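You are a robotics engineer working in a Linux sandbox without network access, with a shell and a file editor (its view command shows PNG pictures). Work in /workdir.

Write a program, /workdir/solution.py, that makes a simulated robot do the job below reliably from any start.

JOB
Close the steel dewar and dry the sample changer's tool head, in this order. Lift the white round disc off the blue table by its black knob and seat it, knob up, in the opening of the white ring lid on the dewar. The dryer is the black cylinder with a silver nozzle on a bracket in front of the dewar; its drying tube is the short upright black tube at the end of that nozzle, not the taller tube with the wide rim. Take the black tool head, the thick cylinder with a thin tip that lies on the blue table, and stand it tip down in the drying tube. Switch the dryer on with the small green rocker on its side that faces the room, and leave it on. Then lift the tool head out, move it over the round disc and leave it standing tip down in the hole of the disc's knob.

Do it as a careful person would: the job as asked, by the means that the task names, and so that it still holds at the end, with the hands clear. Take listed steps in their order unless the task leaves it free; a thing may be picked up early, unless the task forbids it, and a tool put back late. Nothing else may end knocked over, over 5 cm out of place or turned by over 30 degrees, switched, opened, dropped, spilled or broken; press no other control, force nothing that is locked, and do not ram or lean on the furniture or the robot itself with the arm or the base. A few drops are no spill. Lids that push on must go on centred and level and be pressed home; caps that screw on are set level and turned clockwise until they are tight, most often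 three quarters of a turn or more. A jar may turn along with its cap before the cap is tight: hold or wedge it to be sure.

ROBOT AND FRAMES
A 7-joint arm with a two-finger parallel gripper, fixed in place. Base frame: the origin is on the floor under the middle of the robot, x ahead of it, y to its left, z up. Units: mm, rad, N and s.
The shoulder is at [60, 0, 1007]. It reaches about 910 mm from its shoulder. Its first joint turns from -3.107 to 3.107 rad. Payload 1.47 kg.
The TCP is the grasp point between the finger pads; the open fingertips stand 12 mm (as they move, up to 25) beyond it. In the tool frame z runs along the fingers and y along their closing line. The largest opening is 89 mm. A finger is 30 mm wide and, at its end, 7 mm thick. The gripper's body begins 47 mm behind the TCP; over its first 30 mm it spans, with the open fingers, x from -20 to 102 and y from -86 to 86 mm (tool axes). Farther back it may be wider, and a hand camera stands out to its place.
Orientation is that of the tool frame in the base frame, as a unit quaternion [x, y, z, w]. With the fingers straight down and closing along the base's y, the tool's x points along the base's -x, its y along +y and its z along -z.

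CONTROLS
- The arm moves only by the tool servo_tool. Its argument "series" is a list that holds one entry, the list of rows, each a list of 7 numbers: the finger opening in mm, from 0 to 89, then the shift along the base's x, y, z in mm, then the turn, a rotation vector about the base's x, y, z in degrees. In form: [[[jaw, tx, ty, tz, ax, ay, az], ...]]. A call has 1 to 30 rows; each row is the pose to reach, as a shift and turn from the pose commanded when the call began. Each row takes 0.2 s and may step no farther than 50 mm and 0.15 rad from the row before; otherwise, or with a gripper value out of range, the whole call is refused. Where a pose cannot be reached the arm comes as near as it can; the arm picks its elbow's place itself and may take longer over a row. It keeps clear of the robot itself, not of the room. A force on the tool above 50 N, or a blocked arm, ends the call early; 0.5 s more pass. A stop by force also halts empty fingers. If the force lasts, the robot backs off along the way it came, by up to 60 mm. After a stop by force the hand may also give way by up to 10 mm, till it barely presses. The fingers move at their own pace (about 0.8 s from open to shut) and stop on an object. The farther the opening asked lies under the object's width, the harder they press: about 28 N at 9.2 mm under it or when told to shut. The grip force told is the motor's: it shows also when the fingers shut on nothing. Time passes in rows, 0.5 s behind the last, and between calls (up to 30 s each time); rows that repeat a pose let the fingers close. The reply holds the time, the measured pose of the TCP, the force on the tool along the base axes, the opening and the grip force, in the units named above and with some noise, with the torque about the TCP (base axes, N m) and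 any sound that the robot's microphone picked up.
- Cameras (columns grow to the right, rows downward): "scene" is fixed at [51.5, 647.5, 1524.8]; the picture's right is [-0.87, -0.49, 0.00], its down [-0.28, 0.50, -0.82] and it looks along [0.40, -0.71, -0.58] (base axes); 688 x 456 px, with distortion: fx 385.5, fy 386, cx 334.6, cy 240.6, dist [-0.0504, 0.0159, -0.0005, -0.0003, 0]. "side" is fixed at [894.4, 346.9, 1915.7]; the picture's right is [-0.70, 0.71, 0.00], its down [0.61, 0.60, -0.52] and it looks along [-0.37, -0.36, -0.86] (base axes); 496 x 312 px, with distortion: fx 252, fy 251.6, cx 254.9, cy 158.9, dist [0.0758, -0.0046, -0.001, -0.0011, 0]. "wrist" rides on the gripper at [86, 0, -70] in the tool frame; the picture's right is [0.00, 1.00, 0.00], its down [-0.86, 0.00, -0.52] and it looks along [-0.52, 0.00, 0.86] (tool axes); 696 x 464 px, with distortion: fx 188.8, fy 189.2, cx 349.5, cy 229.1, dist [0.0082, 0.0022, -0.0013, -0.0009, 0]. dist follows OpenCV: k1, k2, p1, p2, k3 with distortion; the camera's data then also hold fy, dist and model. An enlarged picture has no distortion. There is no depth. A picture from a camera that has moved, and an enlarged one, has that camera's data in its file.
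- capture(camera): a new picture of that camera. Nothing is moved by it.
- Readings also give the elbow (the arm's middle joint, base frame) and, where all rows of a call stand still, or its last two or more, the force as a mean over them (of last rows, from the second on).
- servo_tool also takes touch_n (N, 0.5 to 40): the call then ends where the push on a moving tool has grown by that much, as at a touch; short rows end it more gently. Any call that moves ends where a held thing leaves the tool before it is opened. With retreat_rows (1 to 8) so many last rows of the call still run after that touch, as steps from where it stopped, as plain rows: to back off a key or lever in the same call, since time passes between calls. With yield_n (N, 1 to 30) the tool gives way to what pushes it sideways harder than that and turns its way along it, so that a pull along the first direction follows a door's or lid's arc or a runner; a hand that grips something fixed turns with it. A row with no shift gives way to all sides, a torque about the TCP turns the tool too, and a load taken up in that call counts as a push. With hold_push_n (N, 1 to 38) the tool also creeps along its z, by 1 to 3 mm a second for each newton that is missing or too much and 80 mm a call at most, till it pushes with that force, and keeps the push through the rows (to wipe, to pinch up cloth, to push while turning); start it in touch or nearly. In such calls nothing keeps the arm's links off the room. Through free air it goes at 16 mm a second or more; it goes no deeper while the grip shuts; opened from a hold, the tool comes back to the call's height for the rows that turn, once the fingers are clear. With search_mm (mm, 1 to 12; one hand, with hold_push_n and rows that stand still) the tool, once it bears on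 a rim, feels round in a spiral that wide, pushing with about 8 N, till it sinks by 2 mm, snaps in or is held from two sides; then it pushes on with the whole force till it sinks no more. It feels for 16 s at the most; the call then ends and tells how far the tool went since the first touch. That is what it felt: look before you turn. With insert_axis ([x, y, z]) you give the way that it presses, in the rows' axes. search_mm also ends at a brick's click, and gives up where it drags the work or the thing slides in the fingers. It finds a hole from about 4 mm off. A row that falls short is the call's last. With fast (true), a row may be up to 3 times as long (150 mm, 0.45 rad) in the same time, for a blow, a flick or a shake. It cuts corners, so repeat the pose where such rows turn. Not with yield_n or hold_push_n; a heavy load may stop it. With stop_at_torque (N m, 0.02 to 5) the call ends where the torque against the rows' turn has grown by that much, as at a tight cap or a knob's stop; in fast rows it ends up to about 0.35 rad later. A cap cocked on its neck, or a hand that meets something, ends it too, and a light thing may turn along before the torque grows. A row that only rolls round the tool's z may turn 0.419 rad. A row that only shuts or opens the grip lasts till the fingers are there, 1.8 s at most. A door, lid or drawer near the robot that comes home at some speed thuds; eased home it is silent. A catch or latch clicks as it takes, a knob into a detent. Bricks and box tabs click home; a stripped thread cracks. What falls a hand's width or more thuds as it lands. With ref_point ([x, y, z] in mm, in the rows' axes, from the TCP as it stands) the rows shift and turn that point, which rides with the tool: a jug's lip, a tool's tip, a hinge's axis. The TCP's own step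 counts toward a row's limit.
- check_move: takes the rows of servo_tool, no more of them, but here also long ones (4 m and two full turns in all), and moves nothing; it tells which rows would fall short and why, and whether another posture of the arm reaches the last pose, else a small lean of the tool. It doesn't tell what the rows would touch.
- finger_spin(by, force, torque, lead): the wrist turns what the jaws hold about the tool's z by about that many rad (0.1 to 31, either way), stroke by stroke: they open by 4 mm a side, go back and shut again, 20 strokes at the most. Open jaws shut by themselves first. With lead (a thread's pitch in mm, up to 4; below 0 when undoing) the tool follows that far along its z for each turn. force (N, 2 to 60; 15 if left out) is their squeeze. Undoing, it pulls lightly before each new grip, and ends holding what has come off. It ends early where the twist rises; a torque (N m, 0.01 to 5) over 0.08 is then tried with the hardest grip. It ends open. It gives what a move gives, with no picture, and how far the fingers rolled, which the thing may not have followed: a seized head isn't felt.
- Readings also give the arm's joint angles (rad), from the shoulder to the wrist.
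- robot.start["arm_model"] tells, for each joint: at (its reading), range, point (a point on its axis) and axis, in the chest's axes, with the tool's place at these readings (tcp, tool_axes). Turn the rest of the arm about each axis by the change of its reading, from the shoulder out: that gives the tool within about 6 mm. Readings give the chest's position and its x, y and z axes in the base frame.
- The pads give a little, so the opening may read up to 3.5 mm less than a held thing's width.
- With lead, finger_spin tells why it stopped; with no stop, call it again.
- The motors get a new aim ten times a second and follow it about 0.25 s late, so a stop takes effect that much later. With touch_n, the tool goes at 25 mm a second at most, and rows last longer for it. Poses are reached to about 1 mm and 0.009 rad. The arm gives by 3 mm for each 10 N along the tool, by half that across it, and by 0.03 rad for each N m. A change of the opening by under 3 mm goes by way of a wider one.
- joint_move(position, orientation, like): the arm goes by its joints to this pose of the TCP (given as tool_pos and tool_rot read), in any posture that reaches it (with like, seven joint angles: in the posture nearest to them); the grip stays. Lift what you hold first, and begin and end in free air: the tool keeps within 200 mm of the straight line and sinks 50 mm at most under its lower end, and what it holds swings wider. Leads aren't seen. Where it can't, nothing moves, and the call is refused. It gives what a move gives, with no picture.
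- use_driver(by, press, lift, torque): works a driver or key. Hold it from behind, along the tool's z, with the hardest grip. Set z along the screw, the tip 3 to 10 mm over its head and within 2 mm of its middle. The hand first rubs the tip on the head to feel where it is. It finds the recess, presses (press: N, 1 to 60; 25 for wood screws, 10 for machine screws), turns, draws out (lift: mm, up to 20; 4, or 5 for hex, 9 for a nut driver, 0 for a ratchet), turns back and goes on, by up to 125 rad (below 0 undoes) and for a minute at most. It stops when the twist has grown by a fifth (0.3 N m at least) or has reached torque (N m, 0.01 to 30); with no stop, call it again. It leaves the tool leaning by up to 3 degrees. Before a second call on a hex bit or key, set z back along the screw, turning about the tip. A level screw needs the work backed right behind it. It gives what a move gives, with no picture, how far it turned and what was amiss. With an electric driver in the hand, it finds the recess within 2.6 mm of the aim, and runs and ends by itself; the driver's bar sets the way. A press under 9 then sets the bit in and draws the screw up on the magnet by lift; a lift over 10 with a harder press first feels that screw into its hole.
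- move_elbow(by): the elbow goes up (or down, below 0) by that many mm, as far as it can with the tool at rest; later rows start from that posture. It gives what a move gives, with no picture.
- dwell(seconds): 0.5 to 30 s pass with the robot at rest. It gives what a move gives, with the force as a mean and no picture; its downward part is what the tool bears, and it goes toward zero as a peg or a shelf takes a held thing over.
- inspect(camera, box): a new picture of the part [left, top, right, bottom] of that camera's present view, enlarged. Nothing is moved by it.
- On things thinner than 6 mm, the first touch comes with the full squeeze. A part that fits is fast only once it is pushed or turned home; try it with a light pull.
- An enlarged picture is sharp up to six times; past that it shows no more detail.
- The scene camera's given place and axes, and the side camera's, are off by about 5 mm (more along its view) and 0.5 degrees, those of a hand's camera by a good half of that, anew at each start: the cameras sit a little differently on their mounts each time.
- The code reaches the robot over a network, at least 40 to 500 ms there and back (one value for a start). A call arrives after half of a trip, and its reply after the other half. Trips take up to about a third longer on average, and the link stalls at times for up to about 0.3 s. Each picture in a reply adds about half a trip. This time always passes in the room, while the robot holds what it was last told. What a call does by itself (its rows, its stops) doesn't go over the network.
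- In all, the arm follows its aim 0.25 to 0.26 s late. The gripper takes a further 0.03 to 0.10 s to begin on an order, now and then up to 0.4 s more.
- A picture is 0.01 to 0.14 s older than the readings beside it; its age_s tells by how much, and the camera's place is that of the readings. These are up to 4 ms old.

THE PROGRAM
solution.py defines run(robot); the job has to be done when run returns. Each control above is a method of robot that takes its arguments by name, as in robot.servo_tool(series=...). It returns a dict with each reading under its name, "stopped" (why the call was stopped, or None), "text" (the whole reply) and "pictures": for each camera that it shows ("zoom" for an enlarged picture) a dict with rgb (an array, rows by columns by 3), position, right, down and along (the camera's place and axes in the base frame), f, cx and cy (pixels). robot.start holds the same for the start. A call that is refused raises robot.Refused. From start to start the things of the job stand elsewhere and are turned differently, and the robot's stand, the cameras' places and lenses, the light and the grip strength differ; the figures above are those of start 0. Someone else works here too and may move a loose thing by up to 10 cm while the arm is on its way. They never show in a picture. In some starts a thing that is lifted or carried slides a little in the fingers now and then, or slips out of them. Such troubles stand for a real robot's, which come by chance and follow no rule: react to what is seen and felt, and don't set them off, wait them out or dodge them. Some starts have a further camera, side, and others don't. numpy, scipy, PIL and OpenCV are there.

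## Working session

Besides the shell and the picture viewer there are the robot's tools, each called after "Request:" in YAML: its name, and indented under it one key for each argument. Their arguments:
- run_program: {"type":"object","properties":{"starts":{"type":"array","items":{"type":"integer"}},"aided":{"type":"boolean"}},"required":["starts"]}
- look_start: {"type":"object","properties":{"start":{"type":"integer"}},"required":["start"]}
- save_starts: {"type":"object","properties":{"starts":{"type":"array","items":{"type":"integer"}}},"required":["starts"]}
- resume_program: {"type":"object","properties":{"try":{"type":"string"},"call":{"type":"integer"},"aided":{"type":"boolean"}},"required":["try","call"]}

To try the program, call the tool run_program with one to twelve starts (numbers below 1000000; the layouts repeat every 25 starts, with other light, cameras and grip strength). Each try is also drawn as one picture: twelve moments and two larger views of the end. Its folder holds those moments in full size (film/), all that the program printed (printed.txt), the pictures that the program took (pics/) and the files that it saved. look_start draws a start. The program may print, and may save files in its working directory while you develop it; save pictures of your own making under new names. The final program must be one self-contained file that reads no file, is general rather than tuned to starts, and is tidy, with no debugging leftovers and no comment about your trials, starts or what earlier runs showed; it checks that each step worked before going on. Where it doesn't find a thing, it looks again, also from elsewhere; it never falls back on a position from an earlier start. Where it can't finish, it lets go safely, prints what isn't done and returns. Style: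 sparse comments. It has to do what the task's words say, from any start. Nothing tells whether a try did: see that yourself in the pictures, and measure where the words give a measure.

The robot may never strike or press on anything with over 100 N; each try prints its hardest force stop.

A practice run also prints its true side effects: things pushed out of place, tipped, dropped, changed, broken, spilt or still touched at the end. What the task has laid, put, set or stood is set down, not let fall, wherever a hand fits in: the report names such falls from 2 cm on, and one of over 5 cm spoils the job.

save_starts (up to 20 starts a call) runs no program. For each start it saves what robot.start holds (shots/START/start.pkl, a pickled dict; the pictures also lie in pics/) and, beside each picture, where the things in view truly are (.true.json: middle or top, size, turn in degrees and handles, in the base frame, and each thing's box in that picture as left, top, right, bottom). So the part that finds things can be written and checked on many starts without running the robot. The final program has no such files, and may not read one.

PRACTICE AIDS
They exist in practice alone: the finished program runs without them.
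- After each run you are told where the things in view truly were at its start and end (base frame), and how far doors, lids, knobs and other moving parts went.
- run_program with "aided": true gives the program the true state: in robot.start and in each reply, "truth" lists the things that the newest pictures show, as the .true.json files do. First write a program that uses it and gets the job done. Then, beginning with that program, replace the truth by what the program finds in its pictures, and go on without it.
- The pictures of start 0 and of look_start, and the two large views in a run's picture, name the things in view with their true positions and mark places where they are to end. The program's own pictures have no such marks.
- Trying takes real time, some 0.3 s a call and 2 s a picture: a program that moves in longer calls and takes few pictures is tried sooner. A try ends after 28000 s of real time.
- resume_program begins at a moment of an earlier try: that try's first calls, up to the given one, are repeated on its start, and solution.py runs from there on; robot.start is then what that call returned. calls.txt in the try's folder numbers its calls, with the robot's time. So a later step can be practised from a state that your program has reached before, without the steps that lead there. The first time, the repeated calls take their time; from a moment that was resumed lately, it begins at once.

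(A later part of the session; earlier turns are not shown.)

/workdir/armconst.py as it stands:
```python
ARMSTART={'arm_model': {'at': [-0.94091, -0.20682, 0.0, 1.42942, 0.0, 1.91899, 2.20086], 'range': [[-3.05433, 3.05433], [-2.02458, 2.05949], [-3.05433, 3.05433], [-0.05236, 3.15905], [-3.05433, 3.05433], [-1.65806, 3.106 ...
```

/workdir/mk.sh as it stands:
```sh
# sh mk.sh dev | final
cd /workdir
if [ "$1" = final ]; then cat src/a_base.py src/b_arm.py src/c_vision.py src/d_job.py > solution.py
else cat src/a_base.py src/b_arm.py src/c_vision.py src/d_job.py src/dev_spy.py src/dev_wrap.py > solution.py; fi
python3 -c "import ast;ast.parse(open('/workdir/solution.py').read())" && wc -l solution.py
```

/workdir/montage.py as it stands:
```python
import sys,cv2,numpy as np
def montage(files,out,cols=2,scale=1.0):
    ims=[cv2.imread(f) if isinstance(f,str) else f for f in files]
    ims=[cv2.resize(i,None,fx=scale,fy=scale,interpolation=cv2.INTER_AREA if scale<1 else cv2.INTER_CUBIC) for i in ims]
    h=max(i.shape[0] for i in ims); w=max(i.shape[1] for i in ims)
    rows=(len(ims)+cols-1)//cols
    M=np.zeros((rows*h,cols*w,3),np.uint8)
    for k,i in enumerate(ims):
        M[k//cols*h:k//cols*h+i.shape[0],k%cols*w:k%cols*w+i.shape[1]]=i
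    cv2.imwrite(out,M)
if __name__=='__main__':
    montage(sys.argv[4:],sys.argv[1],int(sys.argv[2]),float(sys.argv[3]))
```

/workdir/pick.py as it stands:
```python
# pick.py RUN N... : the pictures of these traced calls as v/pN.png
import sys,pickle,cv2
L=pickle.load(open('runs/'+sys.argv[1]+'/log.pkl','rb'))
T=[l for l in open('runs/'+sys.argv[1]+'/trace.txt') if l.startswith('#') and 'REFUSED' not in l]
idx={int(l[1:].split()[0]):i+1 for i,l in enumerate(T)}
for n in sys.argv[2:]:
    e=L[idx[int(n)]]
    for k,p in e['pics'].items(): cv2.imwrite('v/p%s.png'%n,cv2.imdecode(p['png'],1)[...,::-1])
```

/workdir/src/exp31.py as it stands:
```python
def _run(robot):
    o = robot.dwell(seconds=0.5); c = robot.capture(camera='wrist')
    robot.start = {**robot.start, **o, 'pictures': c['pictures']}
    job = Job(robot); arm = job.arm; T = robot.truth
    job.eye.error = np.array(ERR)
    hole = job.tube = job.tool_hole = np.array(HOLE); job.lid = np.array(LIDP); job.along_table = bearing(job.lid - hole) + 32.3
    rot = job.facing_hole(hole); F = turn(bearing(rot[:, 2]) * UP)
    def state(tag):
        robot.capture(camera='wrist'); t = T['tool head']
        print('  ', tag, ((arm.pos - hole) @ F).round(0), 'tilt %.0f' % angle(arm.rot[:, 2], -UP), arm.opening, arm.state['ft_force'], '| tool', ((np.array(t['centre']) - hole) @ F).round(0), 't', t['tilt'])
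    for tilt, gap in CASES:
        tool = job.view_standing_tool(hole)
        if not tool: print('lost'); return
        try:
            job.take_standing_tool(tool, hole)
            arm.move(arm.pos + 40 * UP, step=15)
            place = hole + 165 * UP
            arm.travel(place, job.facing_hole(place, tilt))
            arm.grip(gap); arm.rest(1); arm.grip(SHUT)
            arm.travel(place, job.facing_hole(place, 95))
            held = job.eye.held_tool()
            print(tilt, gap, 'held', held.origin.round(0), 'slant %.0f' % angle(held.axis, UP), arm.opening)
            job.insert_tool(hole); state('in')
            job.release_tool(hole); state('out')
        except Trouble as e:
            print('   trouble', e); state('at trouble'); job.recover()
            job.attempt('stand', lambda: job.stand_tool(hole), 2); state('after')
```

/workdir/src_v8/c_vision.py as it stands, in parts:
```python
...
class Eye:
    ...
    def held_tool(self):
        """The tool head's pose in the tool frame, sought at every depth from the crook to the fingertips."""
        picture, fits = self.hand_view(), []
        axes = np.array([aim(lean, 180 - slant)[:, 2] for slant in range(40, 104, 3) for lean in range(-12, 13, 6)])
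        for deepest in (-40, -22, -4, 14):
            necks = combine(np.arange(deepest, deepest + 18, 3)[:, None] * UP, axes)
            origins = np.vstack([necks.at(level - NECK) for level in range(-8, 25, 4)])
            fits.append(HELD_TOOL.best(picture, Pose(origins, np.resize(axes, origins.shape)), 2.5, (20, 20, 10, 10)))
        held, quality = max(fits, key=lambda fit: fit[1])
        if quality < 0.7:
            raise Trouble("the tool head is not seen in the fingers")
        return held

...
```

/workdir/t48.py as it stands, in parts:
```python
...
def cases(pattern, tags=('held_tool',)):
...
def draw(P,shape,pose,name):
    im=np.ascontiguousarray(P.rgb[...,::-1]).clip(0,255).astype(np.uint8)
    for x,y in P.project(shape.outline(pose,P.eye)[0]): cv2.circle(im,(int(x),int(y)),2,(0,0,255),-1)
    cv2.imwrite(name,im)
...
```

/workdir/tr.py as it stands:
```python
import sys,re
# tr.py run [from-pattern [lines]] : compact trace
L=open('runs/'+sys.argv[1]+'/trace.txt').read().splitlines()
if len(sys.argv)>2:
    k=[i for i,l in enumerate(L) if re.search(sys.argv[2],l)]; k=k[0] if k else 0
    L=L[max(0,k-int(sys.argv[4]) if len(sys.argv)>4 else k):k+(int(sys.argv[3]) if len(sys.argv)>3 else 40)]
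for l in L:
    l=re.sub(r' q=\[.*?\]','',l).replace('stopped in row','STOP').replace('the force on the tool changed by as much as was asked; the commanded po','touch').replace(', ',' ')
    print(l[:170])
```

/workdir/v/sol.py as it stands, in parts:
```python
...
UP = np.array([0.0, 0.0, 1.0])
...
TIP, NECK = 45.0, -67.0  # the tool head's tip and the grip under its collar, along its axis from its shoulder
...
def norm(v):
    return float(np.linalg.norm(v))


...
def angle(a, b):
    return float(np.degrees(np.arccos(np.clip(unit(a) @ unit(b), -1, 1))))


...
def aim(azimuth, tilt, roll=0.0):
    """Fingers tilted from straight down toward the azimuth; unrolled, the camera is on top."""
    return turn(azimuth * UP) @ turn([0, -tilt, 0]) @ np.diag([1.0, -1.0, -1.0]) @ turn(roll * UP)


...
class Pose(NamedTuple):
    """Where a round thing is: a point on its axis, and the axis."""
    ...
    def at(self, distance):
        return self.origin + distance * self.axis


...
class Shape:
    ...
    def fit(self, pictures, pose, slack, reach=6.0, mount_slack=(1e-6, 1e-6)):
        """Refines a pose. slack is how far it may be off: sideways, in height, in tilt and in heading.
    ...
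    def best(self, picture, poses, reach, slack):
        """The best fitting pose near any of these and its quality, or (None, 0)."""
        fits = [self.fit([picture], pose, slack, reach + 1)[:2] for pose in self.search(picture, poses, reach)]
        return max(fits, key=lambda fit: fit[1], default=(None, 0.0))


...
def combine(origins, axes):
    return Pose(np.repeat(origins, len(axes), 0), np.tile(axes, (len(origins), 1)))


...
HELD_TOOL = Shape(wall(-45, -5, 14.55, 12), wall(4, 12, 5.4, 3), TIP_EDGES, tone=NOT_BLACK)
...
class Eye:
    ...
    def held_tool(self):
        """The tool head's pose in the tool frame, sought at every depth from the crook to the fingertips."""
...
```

```bash
cd /workdir; tail -4 runs/066_start30/calls.txt; tail -22 runs/066_start30/trace.txt | cut -c1-150; sh mk.sh dev; cat armconst.py src/exp31.py >> solution.py; cat >> solution.py <<'E'
ERR=[2.09, 0.77, -0.74, 0.17, -0.07, -0.06]; HOLE=[527.5,361.3,1039.]; LIDP=[527.7,361.1,1008.]
CASES=[(100,34),(105,35),(110,35),(100,36),(105,33),(110,34),(105,36),(100,35),(95,33),(100,33)]
E
sed -i 's/job.along_table = bearing(job.lid - hole) + 32.3/job.along_table = 135/' solution.py
```

```text
133 261.1 s servo_tool
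134 261.9 s servo_tool
135 262.0 s inspect
136 263.9 s servo_tool
#121 dwell t=244 p=[505.2, 322.6, 1152.5] F=[-0.4, -0.9, -4.3] o=28.8 q=[0.5, -0.29, -0.02, 2.36, 2.28, 0.72, 0.72]  
#122 inspect still_holds | round disc [527.0, 361.0, 1023.0] t0 y-32.0 | tool head [508.0, 325.0, 1133.0] t20 y70.0
      STILL q=0.84
#123 servo t=246 p=[512.7, 335.4, 1133.9] F=[-0.1, -1.0, -4.1] o=28.8 q=[0.51, -0.23, 0.0, 2.31, 2.25, 0.65, 0.75]  
#124 dwell t=247 p=[512.7, 335.7, 1134.2] F=[0.3, -1.0, -3.9] o=28.8 q=[0.51, -0.23, 0.0, 2.31, 2.25, 0.65, 0.75]  
#125 inspect still_holds | round disc [527.0, 361.0, 1023.0] t0 y-32.0 | tool head [514.0, 337.0, 1114.0] t15 y70.0
      STILL q=0.62
#126 servo t=251 p=[525.8, 356.8, 1106.7] F=[1.4, 0.5, -0.9] o=28.8 q=[0.55, -0.13, 0.06, 2.18, 1.94, 0.42, 1.05] stopped in row 15: the force on the 
>> release_tool
#127 servo t=253 p=[525.9, 356.8, 1106.8] F=[-1.6, 0.4, -0.5] o=34.4 q=[0.55, -0.13, 0.06, 2.18, 1.94, 0.41, 1.06]  
#128 servo t=254 p=[525.5, 355.9, 1100.8] F=[0.1, -0.1, 0.0] o=34.4 q=[0.55, -0.13, 0.06, 2.19, 1.96, 0.42, 1.03]  
#129 servo t=255 p=[525.5, 356.1, 1100.6] F=[-0.3, 0.1, -1.2] o=88.8 q=[0.55, -0.13, 0.06, 2.19, 1.96, 0.42, 1.03]  
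#130 servo t=257 p=[517.1, 340.7, 1106.0] F=[-0.2, 0.1, -0.6] o=88.8 q=[0.55, -0.18, 0.05, 2.23, 1.78, 0.4, 1.2]  
#131 dwell t=258 p=[517.0, 341.0, 1106.0] F=[0.9, 0.6, -0.4] o=88.8 q=[0.55, -0.18, 0.05, 2.23, 1.78, 0.4, 1.19]  
#132 servo t=260 p=[487.5, 293.0, 1125.0] F=[0.4, 0.3, 0.8] o=88.8 q=[0.52, -0.38, 0.01, 2.38, 1.63, 0.45, 1.33]  
#133 servo t=261 p=[449.3, 330.2, 1173.9] F=[-0.2, -0.1, 0.3] o=88.8 q=[0.54, -0.47, 0.13, 2.35, 1.47, 0.35, 1.61]  
>> view_standing_tool
#134 servo t=262 p=[449.4, 330.1, 1173.9] F=[-0.4, -0.8, -0.3] o=88.8 q=[0.54, -0.47, 0.13, 2.35, 1.48, 0.35, 1.6]  
#135 inspect standing_tool | round disc [528.0, 361.0, 1023.0] t0 y-32.0 | tool head [526.0, 355.0, 1086.0] t0 y69.0
      BEST standing_tool q=0.72 [525.5, 358.0, 1040.4] tilt 1.6 az -143
>> clear_hand
#136 servo t=264 p=[416.5, 277.7, 1212.4] F=[0.0, 0.7, -0.8] o=88.8 q=[0.45, -0.7, 0.1, 2.45, 1.22, 0.51, 1.84]  
1064 solution.py
```

Request:
resume_program:
  try: "066_start30"
  call: 134
  aided: true

```text
start 30: the program ran to its end; ended at 313 s after 38 calls; force stops 0; side effects: tool head is still touched; picture: runs/069_start30/film.png
truly, at the start (base frame, mm): round disc middle [332.0, 603.0, 815.0], turned 52.0 degrees; ring lid seat top [528.0, 362.0, 1008.0], turned -45.0 degrees; tool head middle [56.0, 795.0, 825.0], turned -45.0 degrees; drying tube top [628.0, -84.0, 882.0], turned -45.0 degrees; disc port top [332.0, 603.0, 786.0], turned 52.0 degrees
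truly, at the end (base frame, mm): round disc middle [527.0, 361.0, 1023.0], turned -32.0 degrees; ring lid seat top [528.0, 362.0, 1008.0], turned -45.0 degrees; tool head middle [417.0, 278.0, 1179.0], turned 79.0 degrees; drying tube top [628.0, -84.0, 882.0], turned -45.0 degrees; disc port top [527.0, 361.0, 994.0], turned -32.0 degrees; ring lid middle [528.0, 362.0, 1005.0], turned -45.0 degrees; small spot lamp middle [540.0, 660.0, 943.0], turned -45.0 degrees
truly, parts that move: red stop button slides from 0 (shut) to 5 (open) mm: 0 at the start, 0 to 0 on the way, 0 at the end; goniometer turntable turns from -16 (shut) to 16 (open) degrees: 0 at the start, 0 to 0 on the way, 0 at the end; right mirror knob turns from -150 (shut) to 150 (open) degrees: 40 at the start, 40 to 40 on the way, 40 at the end
   trouble the tool head is not seen in the fingers
   at trouble [  0.   0. 164.] tilt 95 34.0 [0.0, -0.2, 0.1] | tool [-32.  -2. 121.] t 1
Trying to stand: the tool head is not seen in the fingers.
Trying to stand: the tool head is not seen in the fingers.
   after [  9.  23. 165.] tilt 95 34.0 [0.2, 0.1, -3.6] | tool [-24.  20. 122.] t 1
lost
```

```bash
cd /workdir; python3 tr.py 069_start30 | grep -v dwell | cut -c1-150 | tail -48
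```

```text
#11 servo t=275 p=[504.6 326.9 1189.9] F=[-0.4 0.8 -3.5] o=28.9  
#12 joint t=277 p=[527.7 361.6 1203.5] F=[0.6 0.1 -3.7] o=28.9  
#13 servo t=278 p=[527.7 361.6 1203.3] F=[1.0 0.8 -3.3] o=34.0  
#15 servo t=282 p=[527.7 361.5 1203.1] F=[0.5 0.2 0.2] o=34.0  
#16 joint t=283 p=[527.7 361.8 1203.7] F=[0.5 0.0 0.1] o=34.0  
#18 inspect held_tool | round disc [527.0 361.0 1023.0] t0 y-32.0 | tool head [512.0 333.0 1160.0] t1 y77.0
      BEST held_tool q=0.40 [71.2 -8.5 0.1] tilt 62.6 az -8
      BEST held_tool q=0.53 [57.2 1.2 -36.0] tilt 85.5 az -2
      BEST held_tool q=0.57 [81.8 -7.6 -28.6] tilt 73.6 az -5
      BEST held_tool q=0.45 [84.5 -0.9 5.8] tilt 81.7 az 1
#19 capture start | round disc [527.0 361.0 1023.0] t0 y-32.0 | tool head [512.0 333.0 1160.0] t1 y77.0
>> recover
>> stand_tool
>> carry_tool
#21 servo t=290 p=[527.0 362.1 1243.7] F=[0.4 0.0 -4.3] o=34.0  
#22 joint t=292 p=[527.7 361.4 1204.2] F=[-0.7 0.0 -4.0] o=34.0  
>> insert_tool
#24 inspect held_tool | round disc [527.0 361.0 1023.0] t0 y-32.0 | tool head [511.0 333.0 1161.0] t1 y77.0
      BEST held_tool q=0.40 [48.5 -4.3 -14.1] tilt 61.3 az -7
      BEST held_tool q=0.48 [57.9 1.2 -35.5] tilt 83.9 az -1
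      BEST held_tool q=0.49 [86.7 -9.8 -22.3] tilt 80.3 az -8
      BEST held_tool q=0.40 [85.1 -1.4 2.4] tilt 85.5 az 0
!! stand_tool after call 24: the tool head is not seen in the fingers
>> recover
>> stand_tool
>> carry_tool
#26 servo t=298 p=[528.2 362.0 1244.8] F=[0.2 0.0 -3.7] o=34.0  
#27 joint t=300 p=[512.1 381.6 1204.3] F=[-0.4 0.9 -3.3] o=34.0  
>> insert_tool
#29 inspect held_tool | round disc [527.0 361.0 1023.0] t0 y-32.0 | tool head [498.0 352.0 1161.0] t1 y79.0
      BEST held_tool q=0.64 [83.6 -7.5 -16.8] tilt 76.6 az -4
      BEST held_tool q=0.40 [60.2 -1.0 -27.1] tilt 68.9 az 3
      BEST held_tool q=0.54 [83.1 1.7 -23.5] tilt 80.5 az 7
      BEST held_tool q=0.36 [86.9 -0.7 7.8] tilt 86.0 az -0
!! stand_tool after call 29: the tool head is not seen in the fingers
>> recover
#31 capture start | round disc [527.0 361.0 1023.0] t0 y-32.0 | tool head [498.0 352.0 1161.0] t1 y79.0
>> view_standing_tool
#32 joint t=308 p=[449.9 332.6 1172.4] F=[-1.1 0.5 -4.2] o=34.0  
#33 servo t=309 p=[450.0 333.0 1173.4] F=[0.9 -0.1 -4.9] o=34.0  
#34 inspect standing_tool | round disc [527.0 361.0 1023.0] t0 y-32.0 | tool head [426.0 292.0 1148.0] t26 y79.0
      BEST standing_tool q=0.20 [517.6 365.0 1043.2] tilt 18.8 az 20
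#35 servo t=311 p=[428.3 345.5 1172.5] F=[-0.7 -0.8 -4.7] o=34.0  
#36 inspect standing_tool | round disc [527.0 361.0 1023.0] t0 y-32.0 | tool head [404.0 305.0 1147.0] t26 y79.0
      BEST standing_tool q=0.28 [519.8 363.7 1041.6] tilt 14.0 az 12
#37 servo t=313 p=[441.0 318.8 1204.7] F=[-0.4 0.1 -4.1] o=34.6  
#38 inspect standing_tool | round disc [527.0 361.0 1023.0] t0 y-32.0 | tool head [417.0 278.0 1179.0] t26 y79.0
      BEST standing_tool q=0.14 [515.2 358.0 1044.2] tilt 20.6 az 31
```

```bash
cd /workdir; python3 pick.py 069_start30 18 19 29; python3 montage.py v/m.png 3 0.8 v/p18.png v/p19.png v/p29.png
```

```text
(no output)
```

View /workdir/v/m.png

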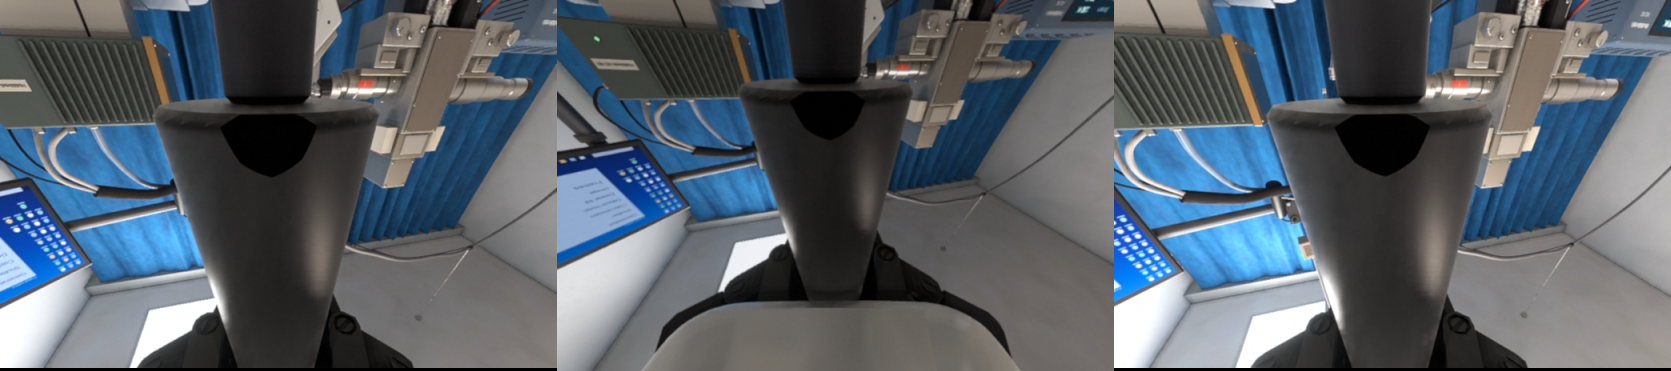

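```bash
cd /workdir; cat t60.py | head -40; ls *.py | tr '\n' ' '
```

```text
from t48 import *
import time
from multiprocessing import Pool
def scases(pattern):
    for run in sorted(glob.glob('runs/'+pattern+'*')):
        try: L=pickle.load(open(run+'/log.pkl','rb')); T=open(run+'/trace.txt').read()
        except FileNotFoundError: continue
        m=re.search(r'CAL \[.*?\] (\[.*?\])',T)
        if not m: continue
        err=np.array(eval(m.group(1))); tr={}
        for k,e in enumerate(L):
            tr.update({t['name']:t for t in e['out'].get('truth',[])})
            if e['tag']=='standing_tool' and e['call']=='inspect':
                t=tr['tool head']
                hole=at_height(tr['round disc']['centre'],1039.) if t['centre'][2]>1040 else at_height(tr['drying tube']['top'],MOUTH)
                yield run[5:],k,pic(e).remount(err),hole,t
class E(Eye):
    def __init__(s,P): s.P=P
    def zoom(s,*a): return s.P
def work(c):
    run,k,P,hole,t=c
    t0=time.process_time(); p=E(P).standing_tool(hole); dt=time.process_time()-t0
    s='%s %d true t%d z%d'%(run,k,t['tilt'],t['centre'][2])
    if not p: return s+' NONE'
    q=STANDING_TOOL.fit([P],p,(0.3,)*4,1.5)[1]
    if t['tilt']>5: draw(P,STANDING_TOOL,p,'v/s_%s_%d.png'%(run,k))
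    return s+' est %.1f az %.0f q %.2f off %s %.1fs'%(angle(p.axis,-UP),bearing(-p.axis),q,(p.origin-hole).round(1),dt)
if __name__=='__main__':
    cv2.setNumThreads(1)
    C=[c for pat in sys.argv[1:] for c in scases(pat)]
    with Pool(2) as p:
        for s in p.imap(work,C): print(s)
armconst.py dev.py grips.py haz.py haz2.py kin.py layouts.py lib0.py logs.py main.py main_tube.py meas.py montage.py pick.py rep.py seat.py sh.py slide.py solution.py t1.py t10.py t11.py t12.py t13.py t14.py t15.py t16.py t17.py t18.py t19.py t2.py t20.py t21.py t22.py t23.py t24.py t25.py t3.py t30.py t31.py t32.py t33.py t34.py t35.py t36.py t37.py t38.py t39.py t4.py t40.py t41.py t42.py t43.py t44.py t45.py t46.py t47.py t48.py t49.py t5.py t50.py t51.py t52.py t53.py t54.py t55.py t56.py t57.py t58.py t59.py t6.py t60.py t61.py t62.py t63.py t64.py t65.py t7.py t8.py t9.py tools_list.py tr.py 
```

```bash
cd /workdir; cat t48.py; ls t5*.py t6*.py | xargs grep -l held_tool
```

```text
import sys,glob,pickle,re; sys.path.insert(0,'v')
from sol import *
def pic(e):
    d=dict(e['pics']['zoom']); d['rgb']=cv2.imdecode(d['png'],1); return Picture(d)
def cases(pattern, tags=('held_tool',)):
    for run in sorted(glob.glob('runs/'+pattern+'*')):
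        try: L=pickle.load(open(run+'/log.pkl','rb')); T=open(run+'/trace.txt').read()
        except FileNotFoundError: continue
        m=re.search(r'CAL \[.*?\] (\[.*?\])',T)
        if not m: continue
        err=np.array(eval(m.group(1)))
        for k,e in enumerate(L):
            if e['tag'] in tags and e['call']=='inspect':
                P=pic(e).remount(err); pos=np.array(e['last']['tool_pos']); rot=Rotation.from_quat(e['last']['tool_rot']).as_matrix()
                t={t['name']:t for t in e['out'].get('truth',[])}.get('tool head')
                P.eye,P.axes=(P.eye-pos)@rot,P.axes@rot
                yield run[5:],k,P,(None if t is None else (np.array(t['centre'])-pos)@rot),e['last']['opening'],rot,t
def draw(P,shape,pose,name):
    im=np.ascontiguousarray(P.rgb[...,::-1]).clip(0,255).astype(np.uint8)
    for x,y in P.project(shape.outline(pose,P.eye)[0]): cv2.circle(im,(int(x),int(y)),2,(0,0,255),-1)
    cv2.imwrite(name,im)
if __name__=='__main__':
    n=0
    for run,k,P,c,o,rot,t in cases('055_start27'):
        fits=[]
        for deepest in (-40, -22, -4, 14):
            slant, level, side, depth = np.mgrid[40:104:3, -24:10:4, -4:5:4, deepest:deepest + 18:3].reshape(4, -1)
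            axes = np.c_[np.sin(np.radians(slant)), 0 * slant, np.cos(np.radians(slant))]
            poses = Pose(np.c_[0 * side, side, depth] - (NECK + level)[:, None] * axes, axes)
            fits.append(HELD_TOOL.best(P, poses, 2.5, (20, 20, 10, 10)))
        p,q=max(fits,key=lambda f:f[1])
        print(run,k,c.round(1),o,q,p.origin.round(1),p.axis.round(2),p.at(-48.5).round(1),P.middle,P.focal,P.eye.round(1))
        draw(P,HELD_TOOL,p,'v/o%d.png'%n); n+=1
t52.py
t53.py
t54.py
t62.py
t63.py
```

```bash
cd /workdir; cat src/a_base.py src/b_arm.py src/c_vision.py src/d_job.py > v/sol.py
echo "      CAL [527.7, 361.1, 1008.0] [2.09, 0.77, -0.74, 0.17, -0.07, -0.06]" | tee -a runs/068_start30/trace.txt >> runs/069_start30/trace.txt
cat > t66.py <<'E'
from t48 import *
from multiprocessing import Pool
class E(Eye):
    def __init__(s,P): s.P=P
    def hand_view(s): return s.P
def work(c):
    run,k,P,c,o,rot,t=c
    ax=rot.T@(-UP)
    pose,q,_=HELD_TOOL.fit([P],Pose(c+47*ax,ax),(20,20,10,10),3.5)
    draw(P,HELD_TOOL,pose,'v/c_%s_%d.png'%(run,k))
    try: h=E(P).held_tool(); got='%s sl %.0f'%(h.origin.round(1),angle(h.axis,UP))
    except Trouble: got='NONE'
    return '%s %d o%.1f true %s sl %.0f t%d| fit %s sl %.0f q %.2f | %s'%(run,k,o,(c+47*ax).round(0),angle(ax,UP),t['tilt'],pose.origin.round(1),angle(pose.axis,UP),q,got)
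if __name__=='__main__':
    cv2.setNumThreads(1)
    C=[c for pat in sys.argv[1:] for c in cases(pat) if c[3] is not None and c[3][2]<-20]
    with Pool(2) as p:
        for s in p.imap(work,C): print(s)
E
python3 t66.py 069 068 066 063
```

```text
069_start30 18 o34.0 true [ 87.  -2. -40.] sl 95 t1| fit [ 89.1   0.7 -38.2] sl 89 q 0.49 | [ 84.    0.5 -40. ] sl 102
069_start30 24 o34.0 true [ 87.  -1. -40.] sl 95 t1| fit [ 84.3   0.7 -39.3] sl 100 q 0.71 | NONE
069_start30 29 o34.0 true [ 87.  -2. -40.] sl 95 t1| fit [ 85.7   0.2 -38.2] sl 93 q 0.71 | NONE
068_start30 18 o40.1 true [ 80.  -7. -28.] sl 95 t13| fit [ 80.4  -7.8 -17.2] sl 84 q 1.00 | [ 80.3  -7.8 -17. ] sl 84
068_start30 20 o40.1 true [ 80.  -7. -28.] sl 95 t13| fit [ 80.4  -7.8 -17.2] sl 84 q 0.98 | [ 80.3  -7.8 -17. ] sl 84
068_start30 52 o36.7 true [ 88.  -3. -40.] sl 95 t1| fit [ 87.1  -2.1 -42.9] sl 96 q 0.62 | [ 87.   -0.  -39.1] sl 97
068_start30 54 o36.7 true [ 87.  -3. -40.] sl 95 t1| fit [ 86.5  -1.8 -43.4] sl 98 q 0.69 | [ 87.1   0.  -39.1] sl 97
068_start30 86 o34.1 true [ 87.  -0. -40.] sl 95 t1| fit [ 87.1  -0.2 -38.8] sl 98 q 0.89 | [ 87.1  -0.2 -38.8] sl 97
068_start30 88 o34.1 true [ 87.  -0. -40.] sl 95 t1| fit [ 87.1  -0.2 -38.9] sl 98 q 0.89 | [ 87.1  -0.1 -38.8] sl 97
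068_start30 120 o29.5 true [ 76.  -1. -34.] sl 95 t4| fit [ 75.   0. -28.] sl 93 q 0.95 | [ 75.1   0.  -27.9] sl 93
068_start30 122 o29.5 true [ 75.  -1. -34.] sl 95 t4| fit [ 75.1   0.  -28. ] sl 93 q 0.95 | [ 75.2   0.  -27.8] sl 92
068_start30 154 o33.0 true [ 86.   0. -42.] sl 95 t2| fit [ 86.   -1.2 -40.3] sl 98 q 0.89 | [ 82.3  -1.2 -39.9] sl 99
068_start30 156 o33.0 true [ 87.   0. -42.] sl 95 t2| fit [ 86.   -1.3 -40.4] sl 99 q 0.89 | [ 82.4  -1.3 -39.9] sl 99
068_start30 188 o36.3 true [ 87.   1. -41.] sl 95 t1| fit [ 87.2   0.2 -38.5] sl 97 q 0.86 | [ 87.2   0.2 -38.5] sl 97
068_start30 190 o36.3 true [ 87.   1. -41.] sl 95 t1| fit [ 87.3   0.2 -38.4] sl 96 q 0.81 | [ 87.3   0.2 -38.3] sl 96
068_start30 222 o35.2 true [ 87.   1. -40.] sl 95 t1| fit [ 86.7  -0.1 -38.7] sl 97 q 0.89 | [ 86.7  -0.1 -38.6] sl 97
068_start30 224 o35.2 true [ 87.   1. -40.] sl 95 t1| fit [ 86.7  -0.1 -38.7] sl 97 q 0.89 | [ 86.7  -0.1 -38.6] sl 97
068_start30 256 o37.8 true [ 87.   1. -31.] sl 95 t4| fit [ 87.9   0.4 -26. ] sl 92 q 0.94 | [ 87.8   0.4 -25.8] sl 92
068_start30 258 o37.8 true [ 87.   1. -31.] sl 95 t4| fit [ 87.9   0.4 -26.2] sl 92 q 0.94 | [ 87.8   0.5 -26.1] sl 92
066_start31 70 o30.7 true [ 81.  -1. -38.] sl 95 t2| fit [ 81.7  -0.  -33.9] sl 95 q 0.89 | [ 81.7  -0.  -33.9] sl 95
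066_start34 72 o32.1 true [ 85.  -3. -38.] sl 95 t3| fit [ 85.6  -4.5 -34. ] sl 94 q 0.84 | NONE
066_start34 77 o32.1 true [ 85.  -3. -38.] sl 95 t3| fit [ 85.   -4.8 -35.3] sl 92 q 0.71 | NONE
066_start41 72 o32.2 true [ 85.   0. -40.] sl 95 t2| fit [ 84.8   0.7 -39.9] sl 96 q 0.57 | [ 84.6   2.  -38.4] sl 97
063_start55 112 o32.4 true [ 85.   5. -38.] sl 95 t6| fit [ 84.    6.9 -38.5] sl 100 q 0.69 | [ 84.7   9.5 -35. ] sl 95
063_start57 72 o31.8 true [ 85.   1. -39.] sl 95 t5| fit [ 83.2   1.5 -46.1] sl 104 q 0.59 | [ 84.9   8.3 -35.9] sl 96
```

```bash
cd /workdir; python3 montage.py v/m.png 3 0.75 v/c_069_start30_18.png v/c_069_start30_29.png v/c_068_start30_52.png v/c_066_start34_72.png v/c_066_start41_72.png v/c_063_start57_72.png
```

```text
(no output)
```

View /workdir/v/m.png

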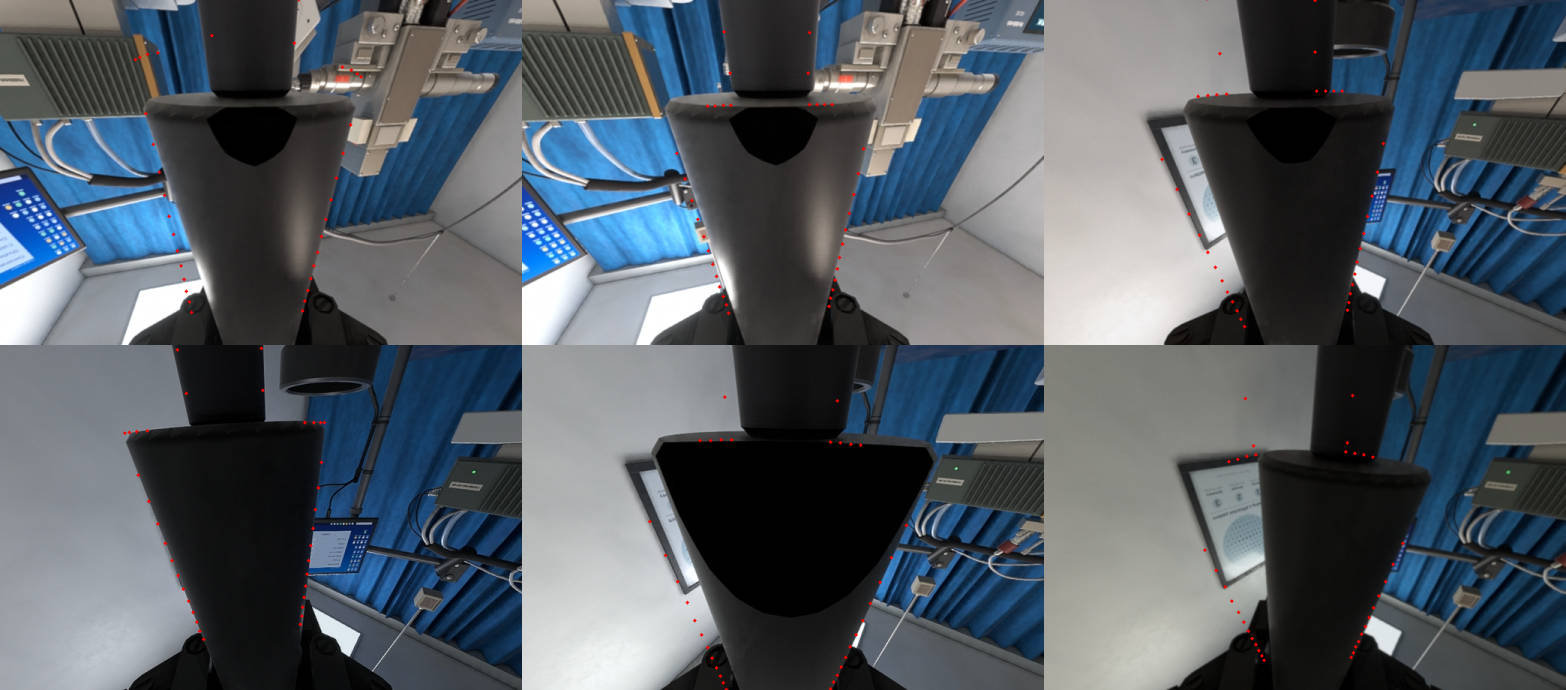

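```bash
cd /workdir; cat > t67.py <<'E'
from t48 import *
from multiprocessing import Pool
import time
def held(picture, shape, lean_step, reach, slack, bands=(-40,-22,-4,14), two=False):
    fits=[]
    axes = np.array([aim(lean, 180 - slant)[:, 2] for slant in range(40, 104, 3) for lean in np.arange(-12, 12.1, lean_step)])
    for deepest in bands:
        necks = combine(np.arange(deepest, deepest + 18, 3)[:, None] * UP, axes)
        origins = np.vstack([necks.at(level - NECK) for level in range(-8, 25, 4)])
        fits.append(shape.best(picture, Pose(origins, np.resize(axes, origins.shape)), reach, slack))
    return max(fits, key=lambda fit: fit[1])
V={'base':lambda P:held(P,HELD_TOOL,6,2.5,(20,20,10,10)),
   'lean3':lambda P:held(P,HELD_TOOL,3,2.5,(20,20,10,10)),
   'lean3 r1.7':lambda P:held(P,HELD_TOOL,3,1.7,(20,20,10,10)),
   'lean3 r1.7 stiff':lambda P:held(P,HELD_TOOL,3,1.7,(3,3,3,3)),
   'lean2 r1.2':lambda P:held(P,HELD_TOOL,2,1.2,(20,20,10,10)),
}
def work(c):
    run,k,P,c,o,rot,t=c
    s='%s %3d z%3.0f'%(run,k,c[2])
    for n,f in V.items():
        t0=time.process_time(); p,q=f(P); dt=time.process_time()-t0
        s+=' | %.2f e%4.1f'%(q,norm(p.at(-47)-c) if p else 99)
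    return s
if __name__=='__main__':
    cv2.setNumThreads(1)
    C=[c for pat in sys.argv[1:] for c in cases(pat) if c[3] is not None and c[3][2]<-30 and not (c[0][:3]=='068' and c[1] in (54,88,122,156,190,224,258))]
    print(list(V))
    with Pool(2) as p:
        for s in p.imap(work,C): print(s,flush=True)
E
nproc; time python3 t67.py 069 068 066 063 062 061 060
```

```text
2
['base', 'lean3', 'lean3 r1.7', 'lean3 r1.7 stiff', 'lean2 r1.2']
069_start30  18 z-36 | 0.81 e 6.9 | 0.76 e 4.7 | 0.74 e11.1 | 0.79 e11.3 | 0.81 e 5.4
069_start30  24 z-36 | 0.62 e22.1 | 0.71 e 5.5 | 0.71 e11.7 | 0.74 e11.6 | 0.74 e 5.2
069_start30  29 z-36 | 0.64 e10.3 | 0.67 e14.8 | 0.69 e20.8 | 0.67 e12.2 | 0.81 e 6.5
068_start30  52 z-36 | 0.89 e 3.9 | 0.89 e 3.9 | 0.89 e 4.0 | 0.89 e 3.9 | 0.89 e 3.9
068_start30  86 z-36 | 0.89 e 3.5 | 0.89 e 3.5 | 0.89 e 3.5 | 0.89 e 3.4 | 0.89 e 3.6
068_start30 154 z-37 | 0.94 e 5.7 | 0.94 e 5.7 | 0.94 e 5.8 | 0.94 e 5.9 | 0.94 e 5.8
068_start30 188 z-37 | 0.86 e 3.6 | 0.86 e 3.6 | 0.86 e 3.8 | 0.86 e 3.7 | 0.86 e 3.6
068_start30 222 z-36 | 0.89 e 3.4 | 0.89 e 3.4 | 0.89 e 3.5 | 0.89 e 3.4 | 0.94 e 6.0
066_start31  70 z-34 | 0.89 e 4.2 | 0.89 e 4.2 | 0.91 e 7.1 | 0.89 e 3.7 | 0.91 e 7.1
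066_start34  72 z-34 | 0.50 e41.2 | 0.84 e 4.1 | 0.89 e 4.2 | 0.86 e 4.1 | 0.89 e 4.1
066_start34  77 z-34 | 0.67 e 8.3 | 0.89 e 4.0 | 0.89 e 4.0 | 0.86 e 4.3 | 0.89 e 4.1
066_start41  72 z-36 | 0.81 e 4.1 | 0.81 e 4.1 | 0.81 e 4.1 | 0.69 e 2.5 | 0.81 e 4.1
063_start55 112 z-34 | 0.86 e 3.4 | 0.86 e 3.4 | 0.86 e 3.4 | 0.86 e 3.6 | 0.86 e 3.7
063_start57  72 z-35 | 0.91 e 5.7 | 0.91 e 5.7 | 0.91 e 5.7 | 0.94 e 5.0 | 0.94 e 5.7
real	1m42.997s
user	2m58.264s
sys	0m17.041s
```

```bash
cd /workdir; cat > t68.py <<'E'
from t67 import *
V={'base':lambda P:held(P,HELD_TOOL,6,2.5,(20,20,10,10)),
   'lean3 r2':lambda P:held(P,HELD_TOOL,3,2.0,(20,20,10,10)),
   'lean2 r1.5':lambda P:held(P,HELD_TOOL,2,1.5,(20,20,10,10)),
}
def work(c):
    run,k,P,c,o,rot,t=c
    s='%s %3d z%3.0f'%(run,k,c[2]); R=[]
    for n,f in V.items():
        t0=time.process_time(); p,q=f(P); dt=time.process_time()-t0
        e=norm(p.at(-47)-c) if p else 99
        s+=' | %.2f e%4.1f %.1fs'%(q,e,dt); R.append((q,e))
    return s,R
if __name__=='__main__':
    cv2.setNumThreads(1)
    C=[c for pat in sys.argv[1:] for c in cases(pat) if c[3] is not None]
    print(list(V),len(C)); A=[]
    with Pool(2) as p:
        for s,R in p.imap(work,C):
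            A.append(R)
            if min(r[0] for r in R)<0.8 or max(r[1] for r in R)>6.5: print(s,flush=True)
    A=np.array(A); print(A.mean(0),(A[...,0]<0.7).sum(0),((A[...,0]>=0.7)&(A[...,1]>7)).sum(0))
E
time python3 t68.py 069 066 063
```

```text
['base', 'lean3 r2', 'lean2 r1.5'] 82
069_start30  18 z-36 | 0.81 e 6.9 2.0s | 0.76 e11.2 2.8s | 0.76 e11.1 4.0s
069_start30  24 z-36 | 0.62 e22.1 2.1s | 0.84 e 7.1 3.2s | 0.74 e 5.3 4.1s
069_start30  29 z-36 | 0.64 e10.3 1.8s | 0.67 e12.6 3.1s | 0.69 e11.6 3.9s
066_start31  70 z-34 | 0.89 e 4.2 1.9s | 0.89 e 7.0 2.8s | 0.91 e 7.1 4.1s
066_start31 151 z  3 | 0.88 e 7.7 1.6s | 0.86 e 7.7 3.0s | 0.86 e 7.4 4.2s
066_start34  72 z-34 | 0.50 e41.2 1.9s | 0.89 e 4.1 2.9s | 0.89 e 4.1 4.0s
066_start34  77 z-34 | 0.67 e 8.3 2.0s | 0.89 e 4.0 3.0s | 0.89 e 4.0 4.2s
066_start41  72 z-36 | 0.81 e 4.1 1.9s | 0.71 e 7.0 3.2s | 0.81 e 4.1 4.1s
063_start70 117 z  3 | 0.81 e 3.0 1.9s | 0.81 e 2.8 3.1s | 0.79 e 2.9 4.1s
063_start71 119 z  4 | 0.90 e 6.5 1.5s | 0.83 e 3.9 2.7s | 0.83 e 4.0 3.3s
[[0.92444912 4.5051591 ]
 [0.9323682  3.94537158]
 [0.93273866 3.87431938]] [4 1 1] [1 5 3]
real	6m16.071s
user	11m9.578s
sys	0m58.495s
```

```bash
cd /workdir; sed -i 's/for lean in range(-12, 13, 6)\]/for lean in range(-12, 13, 3)]/' src/c_vision.py; grep -n "range(-12" src/c_vision.py; sed -i "s/job.attempt('stand', lambda: job.stand_tool(hole), 2)/job.attempt('stand', lambda: job.stand_tool(hole), 8)/" src/exp31.py; sh mk.sh dev; cat armconst.py src/exp31.py >> solution.py; cat >> solution.py <<'E'
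ERR=[2.09, 0.77, -0.74, 0.17, -0.07, -0.06]; HOLE=[527.5,361.3,1039.]; LIDP=[527.7,361.1,1008.]
CASES=[(100,34),(105,35),(110,35),(100,36),(105,33),(110,34),(105,36),(100,35),(95,33),(100,33)]
E
sed -i 's/job.along_table = bearing(job.lid - hole) + 32.3/job.along_table = 135/' solution.py
```

```text
282:        axes = np.array([aim(lean, 180 - slant)[:, 2] for slant in range(40, 104, 3) for lean in range(-12, 13, 3)])
1064 solution.py
```

Request:
resume_program:
  try: "066_start30"
  call: 134
  aided: true

```text
start 30: the program ran to its end; ended at 533 s after 179 calls; force stops 0; side effects: tool head is still touched; picture: runs/070_start30/film.png
truly, at the start (base frame, mm): round disc middle [332.0, 603.0, 815.0], turned 52.0 degrees; ring lid seat top [528.0, 362.0, 1008.0], turned -45.0 degrees; tool head middle [56.0, 795.0, 825.0], turned -45.0 degrees; drying tube top [628.0, -84.0, 882.0], turned -45.0 degrees; disc port top [332.0, 603.0, 786.0], turned 52.0 degrees
truly, at the end (base frame, mm): round disc middle [528.0, 361.0, 1023.0], turned -31.0 degrees; ring lid seat top [528.0, 362.0, 1008.0], turned -45.0 degrees; tool head middle [415.0, 278.0, 1178.0], turned 47.0 degrees; drying tube top [628.0, -84.0, 882.0], turned -45.0 degrees; disc port top [528.0, 361.0, 994.0], turned -31.0 degrees; ring lid middle [528.0, 362.0, 1005.0], turned -45.0 degrees; small spot lamp middle [540.0, 660.0, 943.0], turned -45.0 degrees
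truly, parts that move: goniometer turntable turns from -16 (shut) to 16 (open) degrees: 0 at the start, 0 to 0 on the way, 0 at the end; right mirror knob turns from -150 (shut) to 150 (open) degrees: 40 at the start, 40 to 40 on the way, 40 at the end
100 34 held [ 75.   1. -26.] slant 95 30.9
   trouble the tool head's tip missed the hole
   at trouble [ 33.  -1. 120.] tilt 88 30.5 [-0.7, -0.1, 1.7] | tool [ 4. -2. 93.] t 1
   after [-65.  49. 133.] tilt 70 89.1 [-0.4, 0.1, 0.7] | tool [-7. -0. 47.] t 0
105 35 held [71.  3. 16.] slant 70 32.2
   trouble the tool head slid in the fingers
   at trouble [-38.  -2. 122.] tilt 90 30.8 [0.2, -0.2, -4.4] | tool [-43.  -2.  94.] t 20
   after [-65.  51. 132.] tilt 70 88.4 [0.8, -0.3, 0.6] | tool [-5. -0. 47.] t 0
110 35 held [ 86.  -4. -20.] slant 93 33.1
   trouble the tool head is not seen in the fingers
   at trouble [  0.  -0. 165.] tilt 95 33.1 [0.4, -0.2, -0.4] | tool [-32.   0. 122.] t 1
Trying to stand: the tool head is not seen in the fingers.
Trying to stand: the tool head's tip missed the hole.
Trying to stand: the tool head is not seen in the fingers.
Trying to stand: the tool head's tip missed the hole.
Trying to stand: the tool head's tip missed the hole.
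Trying to stand: the tool head is not seen in the fingers.
Trying to stand: the tool head is not seen in the fingers.
Trying to stand: the tool head is not seen in the fingers.
   after [ -1.  -0. 165.] tilt 95 33.5 [-0.1, 0.8, -5.0] | tool [-34.   1. 122.] t 1
lost
```

```bash
cd /workdir; python3 tr.py 070_start30 | grep -v -e dwell -e joint -e '>> ' | sed 's/| round disc[^|]*|/|/' | awk '/BEST held/{ if ($3+0>=0 && substr($3,3)+0<0.6) next } {print}' | cut -c1-120 | sed -n '75,175p'
```

```text
#76 inspect held_tool | tool head [510.0 379.0 1175.0] t25 y49.0
      BEST held_tool q=0.93 [70.6 0.9 13.4] tilt 70.2 az 0
      BEST held_tool q=0.93 [70.6 0.9 13.4] tilt 70.2 az 0
      BEST held_tool q=0.93 [70.6 0.9 13.5] tilt 70.2 az 0
      BEST held_tool q=0.96 [71.4 0.9 12.7] tilt 74.1 az 0
#77 servo t=379 p=[511.5 333.0 1163.1] F=[0.4 0.1 -4.6] o=30.8  
#79 inspect still_holds | tool head [508.0 330.0 1135.0] t21 y47.0
      STILL q=0.90
#80 servo t=382 p=[519.1 345.6 1143.5] F=[-0.7 0.2 -4.7] o=30.8  
#82 inspect still_holds | tool head [515.0 340.0 1115.0] t16 y47.0
      STILL q=0.87
#83 servo t=387 p=[530.4 363.6 1113.1] F=[0.0 0.8 -0.7] o=30.8 STOP 16: touch 
#84 servo t=388 p=[530.4 362.8 1112.2] F=[-0.4 0.4 0.1] o=35.2  
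#85 servo t=390 p=[530.0 362.3 1105.8] F=[-0.4 -0.1 0.0] o=35.2  
#86 servo t=391 p=[529.9 362.3 1105.7] F=[0.4 0.0 0.2] o=88.4  
#87 servo t=393 p=[519.0 346.4 1105.1] F=[0.3 0.0 -0.3] o=88.4  
#89 servo t=396 p=[489.0 297.3 1124.6] F=[-0.4 1.3 -0.2] o=88.4  
#90 servo t=397 p=[449.6 333.5 1170.5] F=[0.4 0.8 0.3] o=88.4  
#91 servo t=398 p=[449.6 333.6 1170.6] F=[0.8 -0.3 0.6] o=88.4  
#92 inspect standing_tool | tool head [525.0 357.0 1086.0] t0 y47.0
      BEST standing_tool q=0.77 [529.1 361.2 1039.6] tilt 1.8 az 29
#93 capture start | tool head [525.0 357.0 1086.0] t0 y47.0
#94 servo t=400 p=[449.6 333.6 1170.6] F=[-0.3 -0.3 0.2] o=88.4  
#95 inspect standing_tool | tool head [525.0 357.0 1086.0] t0 y47.0
      BEST standing_tool q=0.78 [528.4 360.7 1039.9] tilt 1.0 az 25
#96 servo t=403 p=[493.4 308.8 1124.2] F=[-0.5 0.5 0.7] o=88.4  
#97 servo t=407 p=[526.0 359.1 1105.4] F=[0.1 0.6 0.3] o=88.4  
#98 servo t=408 p=[526.2 358.9 1105.5] F=[-0.1 -1.0 -0.2] o=29.4  
#99 servo t=410 p=[510.3 334.8 1131.6] F=[1.2 2.1 -4.0] o=29.4  
#101 servo t=413 p=[501.5 320.6 1149.1] F=[0.5 -0.2 -3.8] o=29.4  
#102 servo t=415 p=[500.8 320.0 1188.9] F=[-1.0 -1.0 -4.5] o=29.4  
#104 servo t=417 p=[527.5 360.6 1203.5] F=[-0.3 0.1 -4.6] o=34.5  
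#106 servo t=421 p=[527.8 361.1 1203.8] F=[-0.8 1.3 1.5] o=33.1  
#109 inspect held_tool | tool head [510.0 334.0 1161.0] t1 y50.0
      BEST held_tool q=0.67 [86.2 -3.7 -23.4] tilt 89.7 az -0
      BEST held_tool q=0.71 [85.6 -4.3 -19.7] tilt 86.7 az -1
      BEST held_tool q=0.67 [89.0 -4.3 -20.3] tilt 83.8 az 0
#111 inspect held_tool | tool head [510.0 334.0 1161.0] t1 y50.0
      BEST held_tool q=0.69 [86.2 -3.8 -23.9] tilt 89.4 az 0
      BEST held_tool q=0.62 [85.5 -3.6 -22.7] tilt 85.7 az -1
      BEST held_tool q=0.62 [85.2 -4.2 -21.1] tilt 83.6 az 0
#112 capture start | tool head [510.0 334.0 1161.0] t1 y50.0
#114 servo t=436 p=[526.5 360.1 1245.1] F=[0.5 -0.2 -4.3] o=33.1  
#117 inspect held_tool | tool head [526.0 311.0 1161.0] t1 y47.0
      BEST held_tool q=0.67 [85.1 3.7 -31.3] tilt 87.2 az 3
      BEST held_tool q=0.62 [85.2 -3.4 -23.0] tilt 84.7 az 0
!! stand_tool after call 117: the tool head is not seen in the fingers
#119 servo t=445 p=[545.5 337.4 1244.7] F=[-0.5 -0.3 -3.6] o=33.1  
#122 inspect held_tool | tool head [509.0 333.0 1161.0] t1 y50.0
      BEST held_tool q=0.71 [85.9 -3.7 -24.2] tilt 88.9 az 1
      BEST held_tool q=0.71 [85.9 -3.7 -24.2] tilt 88.4 az 1
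#123 servo t=454 p=[536.4 382.9 1180.9] F=[-0.3 -0.6 -4.5] o=33.1  
#125 inspect still_holds | tool head [517.0 352.0 1140.0] t5 y49.0
      STILL q=0.54
#126 servo t=457 p=[537.7 387.1 1171.1] F=[-0.6 0.6 -3.2] o=33.1 STOP 4: touchs 
#128 inspect still_holds | tool head [517.0 355.0 1132.0] t8 y49.0
      STILL q=0.49
!! stand_tool after call 128: the tool head's tip missed the hole
#130 servo t=461 p=[538.2 385.8 1212.2] F=[0.5 0.2 -4.5] o=33.1  
#133 inspect held_tool | tool head [496.0 352.0 1161.0] t1 y51.0
      BEST held_tool q=0.69 [84.9 -4.2 -19.0] tilt 83.5 az -2
      BEST held_tool q=0.64 [85.2 -3.3 -22.2] tilt 84.4 az -0
      BEST held_tool q=0.62 [84.9 -3.3 -23.0] tilt 82.9 az -0
!! stand_tool after call 133: the tool head is not seen in the fingers
#135 servo t=470 p=[512.6 381.3 1243.9] F=[0.3 0.0 -5.3] o=33.1  
#138 inspect held_tool | tool head [527.0 310.0 1160.0] t1 y46.0
      BEST held_tool q=0.71 [85.5 1.3 -35.4] tilt 87.4 az -0
      BEST held_tool q=0.69 [85.0 -3.7 -23.4] tilt 84.8 az 0
      BEST held_tool q=0.64 [84.7 -3.7 -22.4] tilt 82.9 az 0
#139 servo t=479 p=[547.5 391.1 1180.5] F=[0.4 0.0 -3.6] o=33.1  
#141 inspect still_holds | tool head [528.0 360.0 1140.0] t5 y49.0
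      STILL q=0.71
#142 servo t=482 p=[550.2 394.9 1170.2] F=[1.5 1.4 -3.3] o=33.1 STOP 4: touchs 
#144 inspect still_holds | tool head [529.0 362.0 1131.0] t8 y48.0
      STILL q=0.74
!! stand_tool after call 144: the tool head's tip missed the hole
#146 servo t=486 p=[549.4 392.6 1209.5] F=[0.1 -0.2 -4.6] o=33.1  
#149 inspect held_tool | tool head [510.0 333.0 1161.0] t1 y48.0
      BEST held_tool q=0.67 [86.2 -4.0 -24.1] tilt 89.9 az -0
      BEST held_tool q=0.74 [86.1 -4.0 -24.0] tilt 89.5 az -0
#150 servo t=494 p=[535.5 380.9 1179.5] F=[-0.6 0.3 -3.5] o=33.1  
#152 inspect still_holds | tool head [516.0 351.0 1139.0] t5 y48.0
      STILL q=0.59
#153 servo t=497 p=[538.4 384.6 1171.0] F=[1.5 -0.2 -1.9] o=33.1 STOP 4: touchs 
#155 inspect still_holds | tool head [518.0 353.0 1132.0] t8 y48.0
      STILL q=0.52
!! stand_tool after call 155: the tool head's tip missed the hole
#157 servo t=502 p=[537.6 385.3 1210.1] F=[0.1 0.3 -4.6] o=33.5  
#160 inspect held_tool | tool head [496.0 352.0 1161.0] t1 y51.0
      BEST held_tool q=0.62 [85.2 -4.3 -20.2] tilt 86.5 az -0
      BEST held_tool q=0.64 [84.5 -3.9 -21.3] tilt 82.2 az -0
!! stand_tool after call 160: the tool head is not seen in the fingers
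#162 servo t=511 p=[511.8 380.8 1244.3] F=[-0.3 0.8 -4.7] o=33.5  
#165 inspect held_tool | tool head [526.0 310.0 1160.0] t1 y45.0
      BEST held_tool q=0.67 [85.6 -4.7 -20.1] tilt 86.2 az 0
!! stand_tool after call 165: the tool head is not seen in the fingers
#167 servo t=519 p=[545.2 337.2 1243.5] F=[0.6 1.2 -4.7] o=33.5  
#170 inspect held_tool | tool head [509.0 333.0 1161.0] t1 y48.0
      BEST held_tool q=0.62 [83.0 -7.0 -9.8] tilt 75.6 az -5
      BEST held_tool q=0.69 [85.3 -5.2 -17.0] tilt 88.0 az -1
      BEST held_tool q=0.62 [85.0 -4.8 -18.6] tilt 85.8 az -0
```

```bash
cd /workdir; echo "      CAL [527.7, 361.1, 1008.0] [2.09, 0.77, -0.74, 0.17, -0.07, -0.06]" >> runs/070_start30/trace.txt; python3 pick.py 070_start30 111 117; python3 montage.py v/m.png 2 1.1 v/p111.png v/p117.png
```

```text
(no output)
```

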